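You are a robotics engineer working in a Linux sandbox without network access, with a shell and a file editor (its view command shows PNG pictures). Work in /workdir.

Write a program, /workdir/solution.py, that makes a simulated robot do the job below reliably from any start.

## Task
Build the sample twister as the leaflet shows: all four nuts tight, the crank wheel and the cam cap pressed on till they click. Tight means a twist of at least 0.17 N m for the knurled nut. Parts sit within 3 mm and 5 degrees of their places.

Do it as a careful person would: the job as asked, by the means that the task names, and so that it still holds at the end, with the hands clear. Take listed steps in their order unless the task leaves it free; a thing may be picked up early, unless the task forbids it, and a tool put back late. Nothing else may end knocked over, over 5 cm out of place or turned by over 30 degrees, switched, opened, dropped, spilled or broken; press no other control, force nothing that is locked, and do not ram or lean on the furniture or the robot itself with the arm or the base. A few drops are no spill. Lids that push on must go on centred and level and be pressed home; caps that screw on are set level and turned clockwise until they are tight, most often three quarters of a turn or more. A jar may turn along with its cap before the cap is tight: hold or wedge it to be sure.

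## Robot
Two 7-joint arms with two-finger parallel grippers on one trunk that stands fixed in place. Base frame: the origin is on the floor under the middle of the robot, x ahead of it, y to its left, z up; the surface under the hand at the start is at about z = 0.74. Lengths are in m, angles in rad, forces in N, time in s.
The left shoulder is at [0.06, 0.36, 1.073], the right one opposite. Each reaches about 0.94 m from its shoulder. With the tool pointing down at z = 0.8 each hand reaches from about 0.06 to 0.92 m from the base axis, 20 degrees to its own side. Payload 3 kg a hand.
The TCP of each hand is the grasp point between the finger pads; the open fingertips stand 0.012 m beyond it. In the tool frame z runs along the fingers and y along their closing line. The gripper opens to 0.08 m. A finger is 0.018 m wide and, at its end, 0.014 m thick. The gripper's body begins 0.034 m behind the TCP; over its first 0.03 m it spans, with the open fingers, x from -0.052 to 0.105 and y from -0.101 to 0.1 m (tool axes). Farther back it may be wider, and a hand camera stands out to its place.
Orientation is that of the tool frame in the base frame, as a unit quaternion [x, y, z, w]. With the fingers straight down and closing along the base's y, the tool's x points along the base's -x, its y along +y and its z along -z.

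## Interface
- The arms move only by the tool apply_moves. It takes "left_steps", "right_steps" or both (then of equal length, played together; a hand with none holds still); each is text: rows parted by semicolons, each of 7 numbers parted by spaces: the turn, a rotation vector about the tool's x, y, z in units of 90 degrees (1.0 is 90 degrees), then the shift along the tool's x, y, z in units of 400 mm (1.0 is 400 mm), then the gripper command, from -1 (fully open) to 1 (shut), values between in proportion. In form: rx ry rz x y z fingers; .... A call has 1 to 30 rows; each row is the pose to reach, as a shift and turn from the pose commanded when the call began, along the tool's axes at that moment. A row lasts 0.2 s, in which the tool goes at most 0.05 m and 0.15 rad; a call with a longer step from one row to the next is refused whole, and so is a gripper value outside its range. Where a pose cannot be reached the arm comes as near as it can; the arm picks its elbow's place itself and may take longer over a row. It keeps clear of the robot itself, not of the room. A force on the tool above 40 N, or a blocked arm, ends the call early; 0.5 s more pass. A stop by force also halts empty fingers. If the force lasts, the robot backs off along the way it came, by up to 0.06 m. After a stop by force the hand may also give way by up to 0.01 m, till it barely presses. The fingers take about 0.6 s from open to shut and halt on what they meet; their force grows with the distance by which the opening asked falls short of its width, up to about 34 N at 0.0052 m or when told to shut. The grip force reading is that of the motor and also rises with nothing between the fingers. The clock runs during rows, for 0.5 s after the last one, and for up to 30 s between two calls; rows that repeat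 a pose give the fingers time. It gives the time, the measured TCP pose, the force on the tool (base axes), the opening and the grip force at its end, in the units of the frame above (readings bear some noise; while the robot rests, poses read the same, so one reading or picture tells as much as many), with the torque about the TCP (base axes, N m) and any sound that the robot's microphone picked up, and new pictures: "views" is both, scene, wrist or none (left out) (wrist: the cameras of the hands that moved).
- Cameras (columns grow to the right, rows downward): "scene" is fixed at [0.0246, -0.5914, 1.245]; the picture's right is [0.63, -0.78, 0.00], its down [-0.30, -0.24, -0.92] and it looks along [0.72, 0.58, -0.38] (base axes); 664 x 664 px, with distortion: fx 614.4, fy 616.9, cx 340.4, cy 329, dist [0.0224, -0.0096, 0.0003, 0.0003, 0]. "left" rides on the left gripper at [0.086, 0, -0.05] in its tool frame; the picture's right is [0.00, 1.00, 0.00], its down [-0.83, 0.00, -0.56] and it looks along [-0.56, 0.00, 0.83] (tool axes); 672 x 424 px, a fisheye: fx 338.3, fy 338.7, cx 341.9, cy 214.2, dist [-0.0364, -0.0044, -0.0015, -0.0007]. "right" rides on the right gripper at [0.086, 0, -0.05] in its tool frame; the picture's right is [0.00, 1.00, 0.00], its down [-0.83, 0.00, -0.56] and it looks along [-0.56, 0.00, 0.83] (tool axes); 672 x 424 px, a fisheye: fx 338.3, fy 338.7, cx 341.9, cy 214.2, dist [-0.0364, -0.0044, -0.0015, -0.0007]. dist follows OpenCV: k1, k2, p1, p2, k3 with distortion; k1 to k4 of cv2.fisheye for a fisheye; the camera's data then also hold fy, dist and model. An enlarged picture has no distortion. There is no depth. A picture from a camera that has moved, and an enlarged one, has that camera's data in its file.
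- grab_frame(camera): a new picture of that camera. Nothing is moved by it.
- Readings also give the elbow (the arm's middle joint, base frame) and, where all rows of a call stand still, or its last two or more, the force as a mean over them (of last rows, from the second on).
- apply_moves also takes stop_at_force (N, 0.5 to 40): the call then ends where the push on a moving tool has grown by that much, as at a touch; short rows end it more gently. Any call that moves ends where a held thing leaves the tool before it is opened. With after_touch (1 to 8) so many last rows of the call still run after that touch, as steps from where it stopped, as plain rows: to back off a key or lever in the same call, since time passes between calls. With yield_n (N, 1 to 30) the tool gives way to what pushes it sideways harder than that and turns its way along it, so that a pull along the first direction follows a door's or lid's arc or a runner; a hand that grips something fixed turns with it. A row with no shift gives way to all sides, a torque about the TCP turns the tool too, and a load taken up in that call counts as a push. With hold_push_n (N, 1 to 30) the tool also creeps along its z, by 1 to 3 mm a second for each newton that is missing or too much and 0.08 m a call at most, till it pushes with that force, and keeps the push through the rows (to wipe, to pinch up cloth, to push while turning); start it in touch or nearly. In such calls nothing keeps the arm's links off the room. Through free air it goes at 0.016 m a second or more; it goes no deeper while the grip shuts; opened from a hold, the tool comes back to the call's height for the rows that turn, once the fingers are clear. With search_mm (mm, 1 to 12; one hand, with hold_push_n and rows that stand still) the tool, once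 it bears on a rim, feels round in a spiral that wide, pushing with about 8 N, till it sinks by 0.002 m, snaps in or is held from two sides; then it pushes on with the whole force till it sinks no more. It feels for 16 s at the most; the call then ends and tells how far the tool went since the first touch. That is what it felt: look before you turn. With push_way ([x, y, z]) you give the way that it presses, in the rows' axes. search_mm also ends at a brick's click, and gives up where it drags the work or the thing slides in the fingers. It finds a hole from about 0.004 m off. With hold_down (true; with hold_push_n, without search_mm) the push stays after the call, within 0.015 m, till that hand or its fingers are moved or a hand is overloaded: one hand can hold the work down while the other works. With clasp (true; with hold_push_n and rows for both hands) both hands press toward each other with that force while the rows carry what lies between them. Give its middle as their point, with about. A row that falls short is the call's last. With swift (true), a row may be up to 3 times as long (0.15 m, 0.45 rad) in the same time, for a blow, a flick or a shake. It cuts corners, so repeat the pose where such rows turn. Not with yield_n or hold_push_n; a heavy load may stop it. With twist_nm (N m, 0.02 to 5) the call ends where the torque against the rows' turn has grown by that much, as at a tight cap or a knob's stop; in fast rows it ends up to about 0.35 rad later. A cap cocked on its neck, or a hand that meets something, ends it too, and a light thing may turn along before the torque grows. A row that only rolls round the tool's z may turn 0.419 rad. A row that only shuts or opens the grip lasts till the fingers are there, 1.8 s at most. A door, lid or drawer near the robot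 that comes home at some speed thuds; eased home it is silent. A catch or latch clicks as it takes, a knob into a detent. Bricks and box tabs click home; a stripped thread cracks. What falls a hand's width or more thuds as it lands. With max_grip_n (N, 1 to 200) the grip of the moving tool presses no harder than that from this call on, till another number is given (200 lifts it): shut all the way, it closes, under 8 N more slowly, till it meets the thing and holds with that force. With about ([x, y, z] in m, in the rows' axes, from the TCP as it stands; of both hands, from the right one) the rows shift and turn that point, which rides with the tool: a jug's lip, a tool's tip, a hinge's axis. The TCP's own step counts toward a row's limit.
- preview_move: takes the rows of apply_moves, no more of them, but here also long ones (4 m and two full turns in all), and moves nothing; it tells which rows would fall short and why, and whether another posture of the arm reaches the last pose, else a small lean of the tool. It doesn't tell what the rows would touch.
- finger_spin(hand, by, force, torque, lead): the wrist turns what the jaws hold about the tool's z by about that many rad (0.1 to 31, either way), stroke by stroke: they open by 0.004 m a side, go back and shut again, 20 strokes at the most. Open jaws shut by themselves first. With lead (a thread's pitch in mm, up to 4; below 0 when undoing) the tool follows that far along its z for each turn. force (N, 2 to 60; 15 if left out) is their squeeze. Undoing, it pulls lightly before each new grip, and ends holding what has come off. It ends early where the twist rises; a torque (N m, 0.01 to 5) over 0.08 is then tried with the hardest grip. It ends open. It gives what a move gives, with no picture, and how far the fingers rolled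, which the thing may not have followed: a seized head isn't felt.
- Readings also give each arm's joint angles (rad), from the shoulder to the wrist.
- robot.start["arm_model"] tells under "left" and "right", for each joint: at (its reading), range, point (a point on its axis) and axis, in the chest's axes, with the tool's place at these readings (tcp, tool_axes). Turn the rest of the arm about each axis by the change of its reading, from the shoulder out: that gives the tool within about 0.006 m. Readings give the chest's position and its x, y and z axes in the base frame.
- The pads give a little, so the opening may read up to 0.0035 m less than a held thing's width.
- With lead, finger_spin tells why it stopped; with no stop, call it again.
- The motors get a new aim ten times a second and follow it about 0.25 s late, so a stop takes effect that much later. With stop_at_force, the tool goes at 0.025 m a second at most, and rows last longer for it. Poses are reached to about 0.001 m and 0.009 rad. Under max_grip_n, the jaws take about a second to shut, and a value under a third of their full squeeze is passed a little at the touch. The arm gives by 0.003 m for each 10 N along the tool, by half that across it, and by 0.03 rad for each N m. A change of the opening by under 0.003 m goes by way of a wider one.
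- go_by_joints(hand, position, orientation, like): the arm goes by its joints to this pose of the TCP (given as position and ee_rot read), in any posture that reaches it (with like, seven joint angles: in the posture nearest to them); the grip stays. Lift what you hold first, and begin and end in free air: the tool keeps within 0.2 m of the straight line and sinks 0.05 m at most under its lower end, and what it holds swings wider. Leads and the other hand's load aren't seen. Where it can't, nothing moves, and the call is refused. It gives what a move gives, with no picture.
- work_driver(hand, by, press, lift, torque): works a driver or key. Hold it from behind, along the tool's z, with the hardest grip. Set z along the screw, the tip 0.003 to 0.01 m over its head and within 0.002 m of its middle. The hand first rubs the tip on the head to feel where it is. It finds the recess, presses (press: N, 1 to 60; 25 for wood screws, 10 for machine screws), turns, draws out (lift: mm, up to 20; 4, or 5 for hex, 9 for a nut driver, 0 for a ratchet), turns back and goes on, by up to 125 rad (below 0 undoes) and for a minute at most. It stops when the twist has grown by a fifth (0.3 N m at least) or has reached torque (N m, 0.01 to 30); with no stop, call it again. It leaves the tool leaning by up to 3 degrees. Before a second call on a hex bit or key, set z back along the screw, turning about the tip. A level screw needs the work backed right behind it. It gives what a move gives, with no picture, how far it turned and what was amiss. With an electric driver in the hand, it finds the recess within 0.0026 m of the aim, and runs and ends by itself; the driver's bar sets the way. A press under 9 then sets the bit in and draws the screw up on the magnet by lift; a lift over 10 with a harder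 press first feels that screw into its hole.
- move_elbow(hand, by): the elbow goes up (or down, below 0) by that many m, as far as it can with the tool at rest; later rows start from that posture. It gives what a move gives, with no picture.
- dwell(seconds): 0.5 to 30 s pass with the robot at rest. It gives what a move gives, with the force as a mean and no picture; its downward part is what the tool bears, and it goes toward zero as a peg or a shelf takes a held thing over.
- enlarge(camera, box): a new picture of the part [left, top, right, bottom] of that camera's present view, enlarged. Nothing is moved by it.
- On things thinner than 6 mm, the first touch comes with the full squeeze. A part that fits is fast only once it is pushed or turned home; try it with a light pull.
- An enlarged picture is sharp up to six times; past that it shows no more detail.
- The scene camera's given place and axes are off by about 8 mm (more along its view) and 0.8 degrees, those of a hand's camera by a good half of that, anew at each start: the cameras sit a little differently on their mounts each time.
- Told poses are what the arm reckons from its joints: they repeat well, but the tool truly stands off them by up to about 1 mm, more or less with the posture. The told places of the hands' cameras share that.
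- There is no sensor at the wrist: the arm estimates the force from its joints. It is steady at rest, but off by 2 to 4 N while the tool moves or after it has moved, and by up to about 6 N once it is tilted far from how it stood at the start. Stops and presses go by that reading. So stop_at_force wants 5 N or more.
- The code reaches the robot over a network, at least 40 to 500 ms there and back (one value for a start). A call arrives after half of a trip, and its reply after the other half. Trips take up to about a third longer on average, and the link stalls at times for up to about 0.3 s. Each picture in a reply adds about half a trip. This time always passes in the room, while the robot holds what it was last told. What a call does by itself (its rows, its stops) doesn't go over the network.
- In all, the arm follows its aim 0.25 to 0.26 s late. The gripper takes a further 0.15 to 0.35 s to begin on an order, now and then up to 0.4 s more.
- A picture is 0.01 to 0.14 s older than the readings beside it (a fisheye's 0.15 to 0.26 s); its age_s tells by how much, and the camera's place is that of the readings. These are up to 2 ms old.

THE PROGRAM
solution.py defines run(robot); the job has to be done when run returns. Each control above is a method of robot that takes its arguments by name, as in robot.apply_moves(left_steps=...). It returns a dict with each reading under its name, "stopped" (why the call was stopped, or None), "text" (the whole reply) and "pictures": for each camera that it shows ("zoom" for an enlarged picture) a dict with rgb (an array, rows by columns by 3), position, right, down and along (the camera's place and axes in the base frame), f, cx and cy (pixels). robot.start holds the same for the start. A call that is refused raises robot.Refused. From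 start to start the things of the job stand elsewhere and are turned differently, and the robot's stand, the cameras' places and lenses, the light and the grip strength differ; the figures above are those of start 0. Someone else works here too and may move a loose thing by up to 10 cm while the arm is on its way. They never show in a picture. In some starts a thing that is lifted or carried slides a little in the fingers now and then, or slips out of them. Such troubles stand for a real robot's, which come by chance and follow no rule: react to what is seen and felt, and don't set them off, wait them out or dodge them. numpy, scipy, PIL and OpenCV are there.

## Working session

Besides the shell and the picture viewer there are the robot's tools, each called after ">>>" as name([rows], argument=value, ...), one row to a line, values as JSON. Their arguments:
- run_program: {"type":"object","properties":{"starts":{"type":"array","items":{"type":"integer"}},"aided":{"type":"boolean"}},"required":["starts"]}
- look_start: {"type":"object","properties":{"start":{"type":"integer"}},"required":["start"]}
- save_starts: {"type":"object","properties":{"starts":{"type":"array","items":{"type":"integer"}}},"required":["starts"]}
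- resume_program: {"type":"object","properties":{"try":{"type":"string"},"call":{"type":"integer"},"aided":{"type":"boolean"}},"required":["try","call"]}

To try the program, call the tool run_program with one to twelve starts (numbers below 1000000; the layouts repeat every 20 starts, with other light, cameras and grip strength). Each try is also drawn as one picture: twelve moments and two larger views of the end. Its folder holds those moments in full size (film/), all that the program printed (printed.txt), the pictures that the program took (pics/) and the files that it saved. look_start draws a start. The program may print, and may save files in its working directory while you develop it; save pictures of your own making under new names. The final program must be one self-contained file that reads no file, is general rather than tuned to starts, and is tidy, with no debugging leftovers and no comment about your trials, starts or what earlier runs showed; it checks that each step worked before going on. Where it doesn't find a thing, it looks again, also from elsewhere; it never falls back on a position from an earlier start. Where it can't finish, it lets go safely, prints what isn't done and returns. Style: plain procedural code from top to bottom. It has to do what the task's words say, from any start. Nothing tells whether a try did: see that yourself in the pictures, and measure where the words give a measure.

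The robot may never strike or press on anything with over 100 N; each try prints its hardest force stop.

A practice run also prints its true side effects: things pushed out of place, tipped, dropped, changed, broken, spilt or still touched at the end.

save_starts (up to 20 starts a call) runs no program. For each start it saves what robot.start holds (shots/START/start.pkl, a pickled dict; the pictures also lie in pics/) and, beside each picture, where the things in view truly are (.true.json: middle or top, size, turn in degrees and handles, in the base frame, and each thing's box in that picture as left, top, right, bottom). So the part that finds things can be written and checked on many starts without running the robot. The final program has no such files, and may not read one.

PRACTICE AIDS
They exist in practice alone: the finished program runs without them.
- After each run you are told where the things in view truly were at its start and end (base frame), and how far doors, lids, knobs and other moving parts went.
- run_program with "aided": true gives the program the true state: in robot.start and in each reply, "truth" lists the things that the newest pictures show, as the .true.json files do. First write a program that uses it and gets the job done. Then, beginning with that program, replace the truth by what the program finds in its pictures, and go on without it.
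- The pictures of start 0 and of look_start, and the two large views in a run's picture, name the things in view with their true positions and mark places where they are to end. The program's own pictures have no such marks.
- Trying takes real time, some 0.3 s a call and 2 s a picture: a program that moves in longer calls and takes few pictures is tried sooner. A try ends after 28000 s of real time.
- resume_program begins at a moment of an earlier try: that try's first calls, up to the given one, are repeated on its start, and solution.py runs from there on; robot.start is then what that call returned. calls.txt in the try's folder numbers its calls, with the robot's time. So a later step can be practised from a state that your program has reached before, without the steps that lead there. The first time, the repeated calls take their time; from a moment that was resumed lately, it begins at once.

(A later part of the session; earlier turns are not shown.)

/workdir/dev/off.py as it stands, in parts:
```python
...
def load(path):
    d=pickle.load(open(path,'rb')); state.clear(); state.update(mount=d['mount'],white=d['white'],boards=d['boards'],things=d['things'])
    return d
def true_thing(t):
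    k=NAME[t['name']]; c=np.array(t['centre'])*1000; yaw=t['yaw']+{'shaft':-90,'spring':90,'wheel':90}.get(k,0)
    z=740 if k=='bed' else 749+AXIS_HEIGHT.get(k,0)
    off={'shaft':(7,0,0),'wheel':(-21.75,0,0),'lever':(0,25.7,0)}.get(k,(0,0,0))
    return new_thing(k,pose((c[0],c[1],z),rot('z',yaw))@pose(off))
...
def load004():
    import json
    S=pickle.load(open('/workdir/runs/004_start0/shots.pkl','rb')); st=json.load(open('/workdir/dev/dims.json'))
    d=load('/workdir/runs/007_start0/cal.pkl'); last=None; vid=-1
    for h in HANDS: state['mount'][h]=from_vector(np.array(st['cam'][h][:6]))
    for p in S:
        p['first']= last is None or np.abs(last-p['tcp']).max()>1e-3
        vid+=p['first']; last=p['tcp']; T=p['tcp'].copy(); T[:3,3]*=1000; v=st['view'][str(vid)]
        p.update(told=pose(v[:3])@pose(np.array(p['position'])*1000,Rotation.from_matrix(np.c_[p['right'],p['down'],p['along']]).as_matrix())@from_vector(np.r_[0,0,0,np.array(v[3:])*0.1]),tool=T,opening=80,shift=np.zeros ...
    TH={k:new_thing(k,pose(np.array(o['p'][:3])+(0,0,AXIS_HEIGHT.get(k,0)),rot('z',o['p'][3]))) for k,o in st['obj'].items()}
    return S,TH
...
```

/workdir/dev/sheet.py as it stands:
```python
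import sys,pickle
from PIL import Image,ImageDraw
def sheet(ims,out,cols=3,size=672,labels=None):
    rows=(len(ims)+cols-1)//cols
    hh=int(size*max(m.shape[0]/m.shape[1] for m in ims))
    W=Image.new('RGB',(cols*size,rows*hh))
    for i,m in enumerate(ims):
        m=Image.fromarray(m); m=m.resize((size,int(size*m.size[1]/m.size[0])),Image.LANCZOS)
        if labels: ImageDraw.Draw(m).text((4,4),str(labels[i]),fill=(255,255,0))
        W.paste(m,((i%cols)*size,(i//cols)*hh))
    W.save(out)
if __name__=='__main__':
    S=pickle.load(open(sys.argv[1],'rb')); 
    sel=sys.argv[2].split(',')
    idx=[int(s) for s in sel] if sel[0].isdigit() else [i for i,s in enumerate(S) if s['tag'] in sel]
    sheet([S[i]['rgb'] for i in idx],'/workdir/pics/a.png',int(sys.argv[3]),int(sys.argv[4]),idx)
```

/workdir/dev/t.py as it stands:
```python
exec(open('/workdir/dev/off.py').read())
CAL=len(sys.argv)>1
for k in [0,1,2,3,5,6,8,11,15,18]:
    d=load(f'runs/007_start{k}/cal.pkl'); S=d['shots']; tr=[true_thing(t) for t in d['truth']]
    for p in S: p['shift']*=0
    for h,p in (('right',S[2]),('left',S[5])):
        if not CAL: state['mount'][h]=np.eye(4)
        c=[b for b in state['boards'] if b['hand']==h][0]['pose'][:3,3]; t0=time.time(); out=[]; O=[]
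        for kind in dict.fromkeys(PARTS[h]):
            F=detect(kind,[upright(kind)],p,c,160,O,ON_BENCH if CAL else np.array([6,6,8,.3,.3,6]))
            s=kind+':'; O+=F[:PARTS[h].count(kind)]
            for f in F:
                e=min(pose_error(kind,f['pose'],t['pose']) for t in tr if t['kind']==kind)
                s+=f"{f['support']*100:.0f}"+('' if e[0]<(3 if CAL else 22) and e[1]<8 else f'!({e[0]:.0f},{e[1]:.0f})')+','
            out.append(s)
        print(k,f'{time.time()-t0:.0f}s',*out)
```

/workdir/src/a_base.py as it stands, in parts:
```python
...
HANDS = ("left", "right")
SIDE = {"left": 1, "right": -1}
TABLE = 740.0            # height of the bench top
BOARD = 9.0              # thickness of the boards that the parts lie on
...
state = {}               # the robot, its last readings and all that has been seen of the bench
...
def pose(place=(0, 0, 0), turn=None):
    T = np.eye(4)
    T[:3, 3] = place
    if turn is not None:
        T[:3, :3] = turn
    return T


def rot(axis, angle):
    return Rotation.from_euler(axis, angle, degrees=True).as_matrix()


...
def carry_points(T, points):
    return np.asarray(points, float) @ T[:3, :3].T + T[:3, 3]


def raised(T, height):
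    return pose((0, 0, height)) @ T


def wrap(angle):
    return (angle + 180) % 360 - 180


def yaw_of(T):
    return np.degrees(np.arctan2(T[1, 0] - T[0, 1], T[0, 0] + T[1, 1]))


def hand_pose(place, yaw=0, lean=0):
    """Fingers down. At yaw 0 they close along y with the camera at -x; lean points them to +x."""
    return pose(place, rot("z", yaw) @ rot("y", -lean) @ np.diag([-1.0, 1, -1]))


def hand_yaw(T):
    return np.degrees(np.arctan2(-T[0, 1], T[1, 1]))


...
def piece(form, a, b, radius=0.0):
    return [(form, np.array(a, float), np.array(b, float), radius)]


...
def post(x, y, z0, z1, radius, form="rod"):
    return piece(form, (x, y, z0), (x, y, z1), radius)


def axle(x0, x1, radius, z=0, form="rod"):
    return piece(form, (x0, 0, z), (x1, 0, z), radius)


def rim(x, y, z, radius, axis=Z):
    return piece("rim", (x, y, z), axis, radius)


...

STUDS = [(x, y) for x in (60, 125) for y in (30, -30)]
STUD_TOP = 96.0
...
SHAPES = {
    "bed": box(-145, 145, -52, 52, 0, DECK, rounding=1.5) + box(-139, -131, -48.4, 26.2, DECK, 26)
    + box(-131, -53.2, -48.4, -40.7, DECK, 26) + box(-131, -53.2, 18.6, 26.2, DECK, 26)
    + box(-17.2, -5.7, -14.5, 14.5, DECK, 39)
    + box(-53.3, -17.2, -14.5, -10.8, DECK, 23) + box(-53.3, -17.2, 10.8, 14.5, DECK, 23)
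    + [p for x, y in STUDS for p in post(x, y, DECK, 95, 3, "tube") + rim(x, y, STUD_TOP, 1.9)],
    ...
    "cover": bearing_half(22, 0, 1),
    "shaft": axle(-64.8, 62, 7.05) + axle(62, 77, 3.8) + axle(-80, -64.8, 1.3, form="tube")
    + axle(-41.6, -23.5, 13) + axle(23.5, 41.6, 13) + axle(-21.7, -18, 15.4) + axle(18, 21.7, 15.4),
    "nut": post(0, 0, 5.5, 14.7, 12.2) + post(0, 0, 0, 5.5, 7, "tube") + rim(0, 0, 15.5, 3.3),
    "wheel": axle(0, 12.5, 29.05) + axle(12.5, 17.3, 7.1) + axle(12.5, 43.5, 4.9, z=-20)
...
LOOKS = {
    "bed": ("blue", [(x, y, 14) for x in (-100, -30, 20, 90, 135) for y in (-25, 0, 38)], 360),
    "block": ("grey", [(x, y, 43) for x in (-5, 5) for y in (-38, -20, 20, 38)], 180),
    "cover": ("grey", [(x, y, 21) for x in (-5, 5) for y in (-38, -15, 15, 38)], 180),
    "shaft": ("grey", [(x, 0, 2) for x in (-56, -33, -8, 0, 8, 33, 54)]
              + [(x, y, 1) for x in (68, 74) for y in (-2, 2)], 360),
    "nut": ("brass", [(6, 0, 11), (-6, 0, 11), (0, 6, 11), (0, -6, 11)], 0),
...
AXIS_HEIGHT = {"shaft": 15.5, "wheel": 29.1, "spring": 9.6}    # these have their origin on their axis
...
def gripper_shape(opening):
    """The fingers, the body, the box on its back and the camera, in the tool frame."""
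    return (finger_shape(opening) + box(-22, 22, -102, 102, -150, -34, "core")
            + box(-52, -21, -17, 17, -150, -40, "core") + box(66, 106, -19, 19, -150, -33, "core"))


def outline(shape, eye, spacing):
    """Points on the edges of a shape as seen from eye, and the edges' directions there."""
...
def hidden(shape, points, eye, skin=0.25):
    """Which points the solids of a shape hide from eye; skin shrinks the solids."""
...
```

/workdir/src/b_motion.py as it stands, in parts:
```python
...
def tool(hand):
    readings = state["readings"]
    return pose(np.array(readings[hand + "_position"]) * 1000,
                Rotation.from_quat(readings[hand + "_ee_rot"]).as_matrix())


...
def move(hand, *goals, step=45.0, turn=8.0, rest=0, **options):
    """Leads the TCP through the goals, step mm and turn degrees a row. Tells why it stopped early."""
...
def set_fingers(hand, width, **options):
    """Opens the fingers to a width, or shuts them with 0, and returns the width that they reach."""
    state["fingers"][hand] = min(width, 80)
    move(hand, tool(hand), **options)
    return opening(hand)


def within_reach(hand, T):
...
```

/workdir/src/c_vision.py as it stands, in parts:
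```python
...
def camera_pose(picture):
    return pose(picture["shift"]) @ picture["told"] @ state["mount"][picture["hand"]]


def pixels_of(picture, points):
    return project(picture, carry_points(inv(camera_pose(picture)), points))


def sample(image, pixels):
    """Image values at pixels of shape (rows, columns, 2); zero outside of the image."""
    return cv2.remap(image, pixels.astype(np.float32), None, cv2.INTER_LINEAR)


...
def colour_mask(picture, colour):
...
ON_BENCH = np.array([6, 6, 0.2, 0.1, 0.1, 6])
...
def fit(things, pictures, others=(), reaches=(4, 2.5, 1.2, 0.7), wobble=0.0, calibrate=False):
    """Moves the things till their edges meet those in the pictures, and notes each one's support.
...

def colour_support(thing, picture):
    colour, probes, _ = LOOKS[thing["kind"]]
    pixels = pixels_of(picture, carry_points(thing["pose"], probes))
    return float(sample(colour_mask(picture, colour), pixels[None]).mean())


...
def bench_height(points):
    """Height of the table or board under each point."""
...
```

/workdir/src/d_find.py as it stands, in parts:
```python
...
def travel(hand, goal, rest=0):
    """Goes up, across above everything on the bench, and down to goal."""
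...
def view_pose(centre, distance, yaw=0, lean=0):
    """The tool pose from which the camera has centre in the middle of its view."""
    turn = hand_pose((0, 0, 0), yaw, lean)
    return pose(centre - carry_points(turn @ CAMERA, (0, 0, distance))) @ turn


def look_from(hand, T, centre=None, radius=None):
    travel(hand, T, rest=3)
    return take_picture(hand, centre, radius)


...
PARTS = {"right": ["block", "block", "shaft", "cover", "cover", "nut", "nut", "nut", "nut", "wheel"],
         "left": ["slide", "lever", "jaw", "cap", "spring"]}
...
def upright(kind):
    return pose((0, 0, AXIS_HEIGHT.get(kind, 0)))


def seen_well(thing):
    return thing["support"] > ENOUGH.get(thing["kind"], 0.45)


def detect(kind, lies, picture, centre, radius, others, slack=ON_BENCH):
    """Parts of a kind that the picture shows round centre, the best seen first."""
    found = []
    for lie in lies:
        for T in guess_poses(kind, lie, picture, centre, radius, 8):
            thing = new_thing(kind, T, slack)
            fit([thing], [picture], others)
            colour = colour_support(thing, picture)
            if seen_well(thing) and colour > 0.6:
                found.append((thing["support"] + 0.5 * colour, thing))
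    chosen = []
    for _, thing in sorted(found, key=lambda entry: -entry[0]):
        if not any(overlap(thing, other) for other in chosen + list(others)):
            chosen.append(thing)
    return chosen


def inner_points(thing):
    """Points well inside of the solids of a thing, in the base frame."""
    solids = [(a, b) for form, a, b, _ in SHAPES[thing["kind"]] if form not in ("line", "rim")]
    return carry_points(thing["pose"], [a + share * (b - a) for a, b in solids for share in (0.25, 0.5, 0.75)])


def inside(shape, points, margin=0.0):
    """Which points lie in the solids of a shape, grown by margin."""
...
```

View /workdir/pics/a.png

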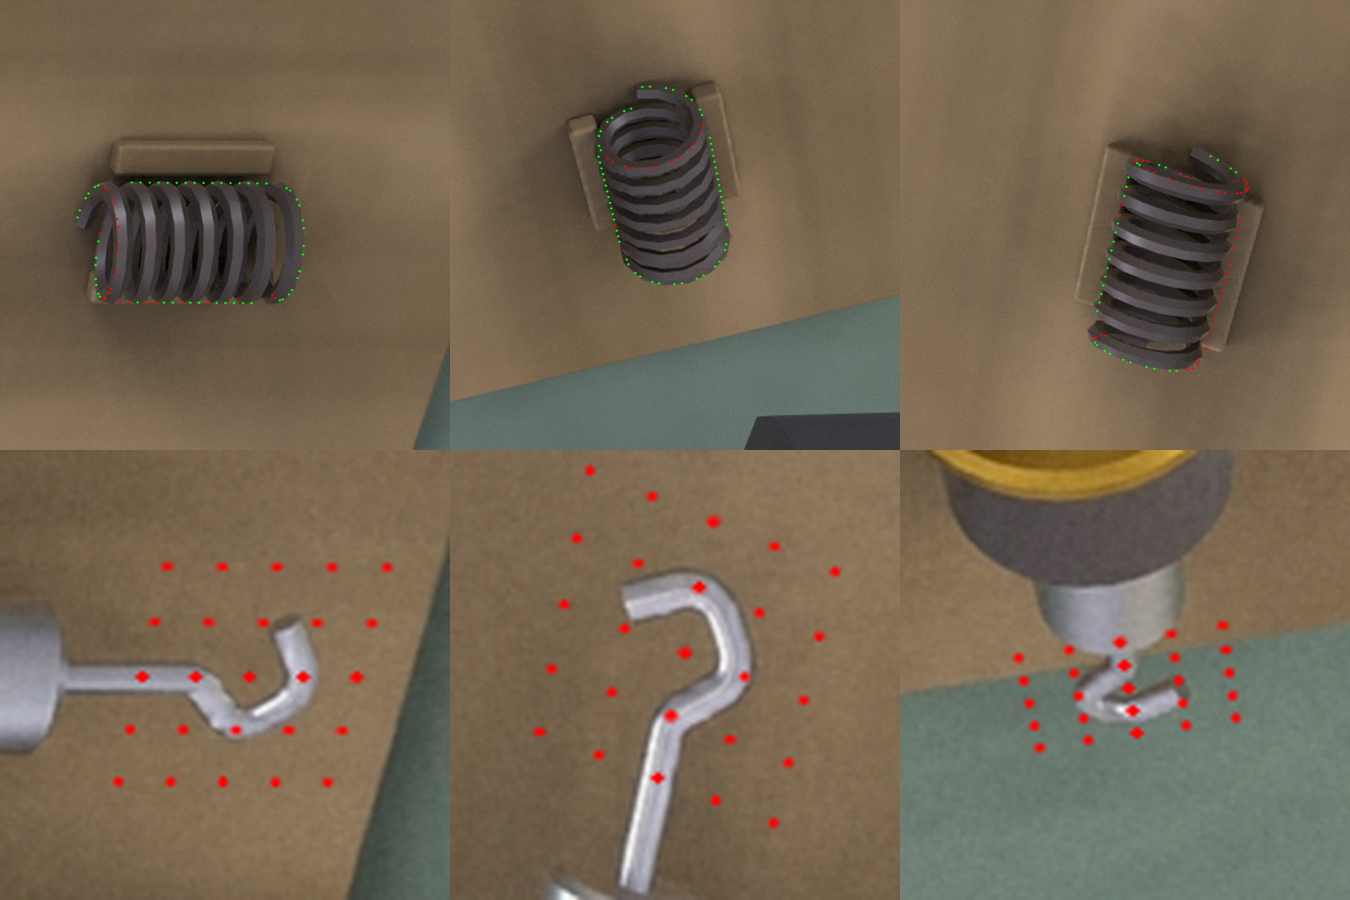

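```bash
cd /workdir && python3 - <<'E'
s=open('src/a_base.py').read()
a=s.index('    "shaft": axle('); b=s.index('    "nut": post(')
s=s[:a]+'''    "shaft": axle(-64.9, 62.2, 7) + axle(62.2, 76.9, 3.4)
    + [p for a, b in zip(HOOK, HOOK[1:]) for p in piece("tube", a, b, 1.25)]
    + [p for s in (-1, 1) for p in axle(*sorted((24.5 * s, 40.7 * s)), 13) + rim(41.8 * s, 0, 0, 12, X)
       + axle(*sorted((19.1 * s, 20.8 * s)), 15.45) + rim(17.9 * s, 0, 0, 14.2, X)],
'''+s[b:]
s=s.replace('''STUDS = [''','''HOOK = [(-65, 0, 0), (-80, 0, 0), (-85, 4.6, 0), (-90, 1, 0), (-87.5, -5, 0)]
STUDS = [''')
s=s.replace('+ [(x, y, 1) for x in (68, 74) for y in (-2, 2)], 360),','+ [(x, y, 0) for x in (66, 70, 74) for y in (-2.2, 2.2)], 360),')
open('src/a_base.py','w').write(s)
E
python3 dev/t.py | grep -o 'shaft:[^ ]*\|spring:[^ ]*' | tr '\n' ' ' & python3 dev/t.py cal > /tmp/cal.txt; wait; echo; grep -o 'shaft:[^ ]*\|spring:[^ ]*' /tmp/cal.txt | tr '\n' ' '
```

```text
shaft:43, spring:49,47!(160,0), shaft:41!(12,178), spring:58, shaft:44, spring:60,23!(278,8), shaft:47, spring:49, shaft:36, spring:40, shaft:51, spring:56, shaft:34, spring:56, shaft:46, spring:38, shaft:40, spring:51, shaft:47, spring:45, 
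shaft:46, spring:73!(166,0),51, shaft:47, spring:49, shaft:46, spring:72!(167,2),60,22!(122,3),23!(280,7), shaft:49, spring:46, shaft:34, spring:53,25!(121,7), shaft:51, spring:61, shaft:33, spring:50, shaft:48, spring:47,32!(167,5), shaft:40, spring:54, shaft:51, spring:47, 
```

```bash
cd /workdir && python3 - <<'E'
s=open('src/c_vision.py').read()
s=s.replace('''def colour_support(thing, picture):
    colour, probes, _ = LOOKS[thing["kind"]]
    pixels = pixels_of(picture, carry_points(thing["pose"], probes))
    return float(sample(colour_mask(picture, colour), pixels[None]).mean())
''','''def colour_support(thing, picture, others=()):
    """The share of a thing's probe points that show its colour and that no other thing covers."""
    colour, probes, _ = LOOKS[thing["kind"]]
    probes, eye = carry_points(thing["pose"], probes), camera_pose(picture)[:3, 3]
    shown = sample(colour_mask(picture, colour), pixels_of(picture, probes)[None])[0]
    for other in others:
        to_other = inv(other["pose"])
        shown *= ~hidden(SHAPES[other["kind"]], carry_points(to_other, probes), carry_points(to_other, eye), -1)
    return float(shown.mean())
''')
open('src/c_vision.py','w').write(s)
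s=open('src/d_find.py').read()
s=s.replace("colour = colour_support(thing, picture)\n            if seen_well(thing) and colour > 0.6:","colour = colour_support(thing, picture, others)\n            if seen_well(thing) and colour > 0.55:")
s+='''def others_than(*things):
    return [other for other in state["things"] if not any(other is thing for thing in things)]


def survey_board(board):
    """Finds the parts on a board, and from three views of them the camera's seat on the hand."""
    hand, centre = board["hand"], board["pose"][:3, 3] + 10 * Z
    views = [(290, 0, -10), (270, 60 * SIDE[hand], 0), (270, -60 * SIDE[hand], 0)]
    pictures = [look_from(hand, view_pose(centre, *view), centre, 180) for view in views]
    parts = []
    for kind in dict.fromkeys(PARTS[hand]):
        if kind not in AXIS_HEIGHT:
            found = detect(kind, [upright(kind)], pictures[0], centre, 160, parts, ON_BENCH + (0, 0, 8, 0, 0, 0))
            parts += found[:PARTS[hand].count(kind)]
    for part in parts:
        eye, place = camera_pose(pictures[0])[:3, 3], part["pose"][:3, 3]
        place = eye + (place - eye) * (TABLE + BOARD - eye[2]) / (place[2] - eye[2])
        place[2] = bench_height(place)[0]
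        part.update(pose=pose(place, rot("z", yaw_of(part["pose"]))), slack=ON_BENCH * (3, 3, 1, 1, 1, 1))
    if len(parts) < 3:
        return False
    fit(parts, pictures, reaches=(12, 10, 8, 6, 4, 2.5, 1.2, 0.7), wobble=0.3, calibrate=True)
    parts = [dict(part, slack=ON_BENCH) for part in parts if seen_well(part)]
    if len(parts) < 3:
        state["mount"][hand] = np.eye(4)
        return False
    for picture in pictures:
        for kind in dict.fromkeys(PARTS[hand]):
            missing = PARTS[hand].count(kind) - sum(part["kind"] == kind for part in parts)
            if missing:
                parts += detect(kind, [upright(kind)], picture, centre, 170, parts)[:missing]
    state["things"] += parts
    return True


def search(hand, kind, around, others):
    """Looks for a part from one place after another, nearest to around first."""
    own = [(720, y * SIDE[hand], TABLE) for y in (380, 180, -20)]
    centres = [np.r_[np.clip(around[:2], (620, -420), (800, 420)), TABLE]]
    centres += sorted(np.array(own), key=lambda centre: norm(centre - around))
    for centre in centres:
        for yaw in (0, 55, -55):
            picture = look_from(hand, view_pose(centre, 300, yaw, -10), centre, 200)
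            found = detect(kind, [upright(kind)], picture, centre, 170, others)
            if found:
                return found[0]
    return None


def follow(thing, picture, others, radius=25):
    """Fits a thing to a picture that should show it. False if it is not within radius of its place."""
    trial = dict(thing)
    fit([trial], [picture], others)
    if not seen_well(trial) or norm(trial["pose"][:3, 3] - thing["pose"][:3, 3]) > 3:
        found = detect(thing["kind"], [upright(thing["kind"])], picture, thing["pose"][:3, 3], radius, others)
        trial = max([trial] + found[:1], key=lambda t: t["support"])
    if seen_well(trial):
        thing.update(pose=trial["pose"], support=trial["support"])
    return seen_well(trial)


def surface_points(thing):
    points, _ = outline(SHAPES[thing["kind"]], 1e4 * Z, 3)
    return np.vstack([carry_points(thing["pose"], points), inner_points(thing)])


def collides(T, width, things, margin=1.0):
    """Whether the hand at pose T, with its fingers open to width, would touch a thing or the bench."""
    shape = gripper_shape(width)
    corners = carry_points(T, np.vstack([np.stack(np.meshgrid(*np.c_[a, b]), -1).reshape(8, 3) for _, a, b, _ in shape]))
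    if (corners[:, 2] < bench_height(corners) + margin).any():
        return True
    return any(inside(shape, carry_points(inv(T), surface_points(thing)), margin).any()
               or inside(SHAPES[thing["kind"]], carry_points(inv(thing["pose"]), corners), margin).any()
               for thing in things)


'''
open('src/d_find.py','w').write(s)
E
cat > src/e_bed.py <<'E'
# ---------------------------------------------------------------- step 1: the bed

BED_HOLDS = [hand_pose((-66, -44.5, 30), yaw) for yaw in (0, 180)] + [hand_pose((-135, -11, 30), 90),
                                                                      hand_pose((-11.5, 0, 36), 0)]
BED_DRAG = 95.0          # the mean distance of the bed's friction from its middle


def bed_riders():
    return [thing for thing in state["things"] if thing.get("fitted")]


def put_bed(T):
    """Notes a new pose of the bed and of all that is fitted to it."""
    change = T @ inv(state["bed"]["pose"])
    for thing in [state["bed"]] + bed_riders():
        thing["pose"] = change @ thing["pose"]


def locate_bed(hand):
    """Measures the bed's pose, and searches for the bed if it is not where it was."""
    bed = state["bed"]
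    for _ in range(3):
        centre = bed["pose"][:3, 3] + 20 * Z
        picture = look_from(hand, view_pose(centre, 280, 0, -10), centre, 170)
        trial = dict(bed, slack=ON_BENCH)
        if follow(trial, picture, others_than(bed)):
            put_bed(trial["pose"])
            return
        found = search(hand, "bed", centre, others_than(bed, *bed_riders()))
        if found:
            put_bed(found["pose"])
    raise RuntimeError("the bed is not to be seen")


def bed_blocked(T):
    """Whether the bed at pose T would touch a board or a loose part."""
    points = [surface_points(thing) for thing in others_than(state["bed"], *bed_riders())]
    return bool((abs(carry_points(inv(T), np.vstack(points))[:, :2]) < (153, 60)).all(1).any())


def bed_obstacles():
    """Points on the boards' edges and on the loose parts."""
    square = np.vstack([np.c_[np.linspace(-1, 1, 30), np.full(30, s)][:, ::order] for s in (-1, 1) for order in (1, -1)])
    points = [carry_points(b["pose"], np.c_[square * b["half"], np.zeros(len(square))]) for b in state["boards"]]
    return np.vstack(points + [surface_points(t)[::5] for t in others_than(state["bed"], *bed_riders())])


def bed_miss(T):
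    """How far the bed is from lying across the bench between the boards, well within reach."""
    inner = [carry_points(inv(pose()), b["pose"][:3, 3])[1] - SIDE[b["hand"]] * b["half"].min() for b in state["boards"]]
    return np.hypot(norm(T[:2, 3] - (680, np.mean(inner))), 2.5 * wrap(yaw_of(T) + 90))


def plan_drag(hand):
    """The straight pull on one of the bed's holds that takes it nearest to its place, as bed poses."""
    start, obstacles = state["bed"]["pose"], bed_obstacles()

    def room(T):
        return (abs(carry_points(inv(T), obstacles)[:, :2]) - (145, 52)).max(1).min()

    best, least = None, bed_miss(start) - 5
    for hold in BED_HOLDS:
        if abs(wrap(hand_yaw(start @ hold) + 30 * SIDE[hand])) > 115:
            continue
        if collides(start @ hold, 34, others_than(state["bed"])):
            continue
        for heading in np.radians(np.arange(0, 360, 6)):
            step, path = 6 * np.array([np.cos(heading), np.sin(heading), 0]), [start]
            while len(path) < 36 and within_reach(hand, path[-1] @ hold) and room(path[-1]) >= min(8, room(start)):
                if bed_miss(path[-1]) < least:
                    best, least = (hold, list(path)), bed_miss(path[-1])
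                grip = (path[-1] @ hold)[:3, 3]
                arm = (grip - path[-1][:3, 3]) * (1, 1, 0)
                turn = np.degrees(np.cross(arm, step)[2] / (BED_DRAG ** 2 + arm @ arm))
                path.append(pose(grip + step, rot("z", turn)) @ pose(-grip) @ path[-1])
    return best


def draw_bed_near(hand):
    """Slides the bed, which is too heavy to lift, to where both hands can work on it."""
    for _ in range(8):
        locate_bed(hand)
        plan = plan_drag(hand) if bed_miss(state["bed"]["pose"]) > 30 else None
        if plan is None:
            break
        hold, path = plan
        set_fingers(hand, 34 if abs(hold[0, 3]) > 20 else 46)
        travel(hand, raised(path[0] @ hold, 25))
        if not move(hand, path[0] @ hold, step=5, stop_at_force=8) and set_fingers(hand, 0) > 3:
            move(hand, *[T @ hold for T in path[1:]])
            put_bed(pose((*(tool(hand) @ inv(hold))[:2, 3], TABLE), rot("z", yaw_of(tool(hand) @ inv(hold)))))
            set_fingers(hand, 34 if abs(hold[0, 3]) > 20 else 46)
        move(hand, raised(tool(hand), 30))
    if bed_miss(state["bed"]["pose"]) > 60:
        raise RuntimeError("the bed could not be drawn within reach")


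E
python3 - <<'E'
s=open('/workdir/src/e_bed.py').read()
a=s.index('def bed_blocked'); b=s.index('def bed_obstacles'); s=s[:a]+s[b:]
s=s.replace('carry_points(inv(pose()), b["pose"][:3, 3])[1]','b["pose"][1, 3]')
open('/workdir/src/e_bed.py','w').write(s)
E
cat > dev/t2.py <<'E'
exec(open('/workdir/dev/off.py').read())
import json
for k in range(20):
    d=load('runs/007_start0/cal.pkl')
    seen={}
    for h in HANDS:
        for t in json.load(open(f'shots/{k}/pics/000_{h}.true.json'))['things']: seen[t['name'],tuple(t['centre'])]=t
    tr=[true_thing(t) for t in seen.values()]; state['things']=tr; state['bed']=[t for t in tr if t['kind']=='bed'][0]
    sl=[t for t in tr if t['kind']=='slide'][0]; sh=[t for t in tr if t['kind']=='shaft'][0]
    state['boards']=[dict(hand='left',pose=sl['pose']@pose((-51,76,0)),half=np.array([123.,139])),dict(hand='right',pose=sh['pose']@pose((14,100,-15)),half=np.array([123.,139]))]
    out=[];t0=time.time()
    for i in range(6):
        T=state['bed']['pose']; out.append(f"({T[0,3]:.0f},{T[1,3]:.0f},{yaw_of(T):.0f})")
        p=plan_drag('left') if bed_miss(T)>30 else None
        if not p: break
        out.append(f"h{p[0][0,3]:.0f}/{hand_yaw(T@p[0]):.0f}"); put_bed(p[1][-1])
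    print(k,*out,round(bed_miss(T)),f'{time.time()-t0:.1f}s')
E
python3 dev/t2.py
```

```text
0 (826,53,-104) h-66/-104 (716,68,-67) h-12/-67 (690,45,-65) h-135/25 (712,50,-83) h-12/-83 (684,40,-81) 22 1.8s
1 (879,26,-69) h-135/21 (754,85,-33) h-66/-33 (672,96,-37) h-135/53 (767,50,-66) h-12/-66 (691,34,-61) h-135/29 (715,46,-83) h-12/-83 42 2.8s
2 (844,57,-91) h-66/-91 (727,49,-53) h-135/37 (754,55,-75) h-12/-75 (687,33,-70) h-135/20 (704,39,-85) 28 1.5s
3 (844,41,-102) 167 0.1s
4 (844,67,-94) h-66/-94 (719,72,-57) h-135/33 (746,72,-77) h-12/-77 (687,45,-72) h-135/18 (703,46,-85) 27 1.6s
5 (827,38,-101) h-66/-101 (719,41,-63) h-135/27 (735,49,-79) h-12/-79 (684,32,-75) h-135/15 (698,34,-87) 21 1.3s
6 (866,38,-96) 187 0.1s
7 (863,33,-95) 183 0.1s
8 (851,35,-103) 174 0.1s
9 (830,39,-89) h-66/-89 (713,56,-59) h-135/31 (734,63,-78) h-12/-78 (688,36,-74) h-135/16 (701,42,-86) 25 1.5s
10 (850,29,-77) h-66/-77 (721,66,-58) h-135/32 (751,54,-75) h-12/-75 (690,34,-70) h-135/20 (705,39,-84) h-12/-84 (683,29,-82) 20 2.0s
11 (833,66,-102) h-66/-102 (720,69,-63) h-135/27 (739,71,-78) h-12/-78 (685,47,-74) h-135/16 (699,48,-86) 23 1.4s
12 (818,41,-79) h-66/-79 (716,54,-57) h-135/33 (745,55,-78) h-12/-78 (689,37,-74) h-135/16 (702,42,-86) 25 1.2s
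13 (841,31,-95) h-66/-95 (724,48,-62) h-135/28 (745,50,-78) h-12/-78 (689,32,-74) h-135/16 (701,38,-86) 25 1.0s
14 (837,61,-81) h-66/-81 (714,76,-54) h-135/36 (750,68,-77) h-12/-77 (691,42,-72) h-135/18 (706,48,-86) 29 1.5s
15 (846,22,-61) h-66/-61 (712,73,-56) h-135/34 (751,51,-75) h-12/-75 (687,37,-71) h-135/19 (705,38,-86) 28 1.5s
16 (857,26,-102) 180 0.1s
17 (818,69,-101) h-66/-101 (720,72,-66) h-12/-66 (689,44,-63) h-135/27 (710,56,-83) h-12/-83 (685,41,-81) 23 1.6s
18 (816,41,-104) h-66/-104 (714,67,-72) h-12/-72 (690,41,-69) h-135/21 (707,46,-85) h-12/-85 (686,37,-83) 19 1.4s
19 (812,67,-100) h-66/-100 (718,70,-66) h-12/-66 (692,46,-64) h-135/26 (711,57,-82) h-12/-82 (685,42,-80) 25 1.7s
```

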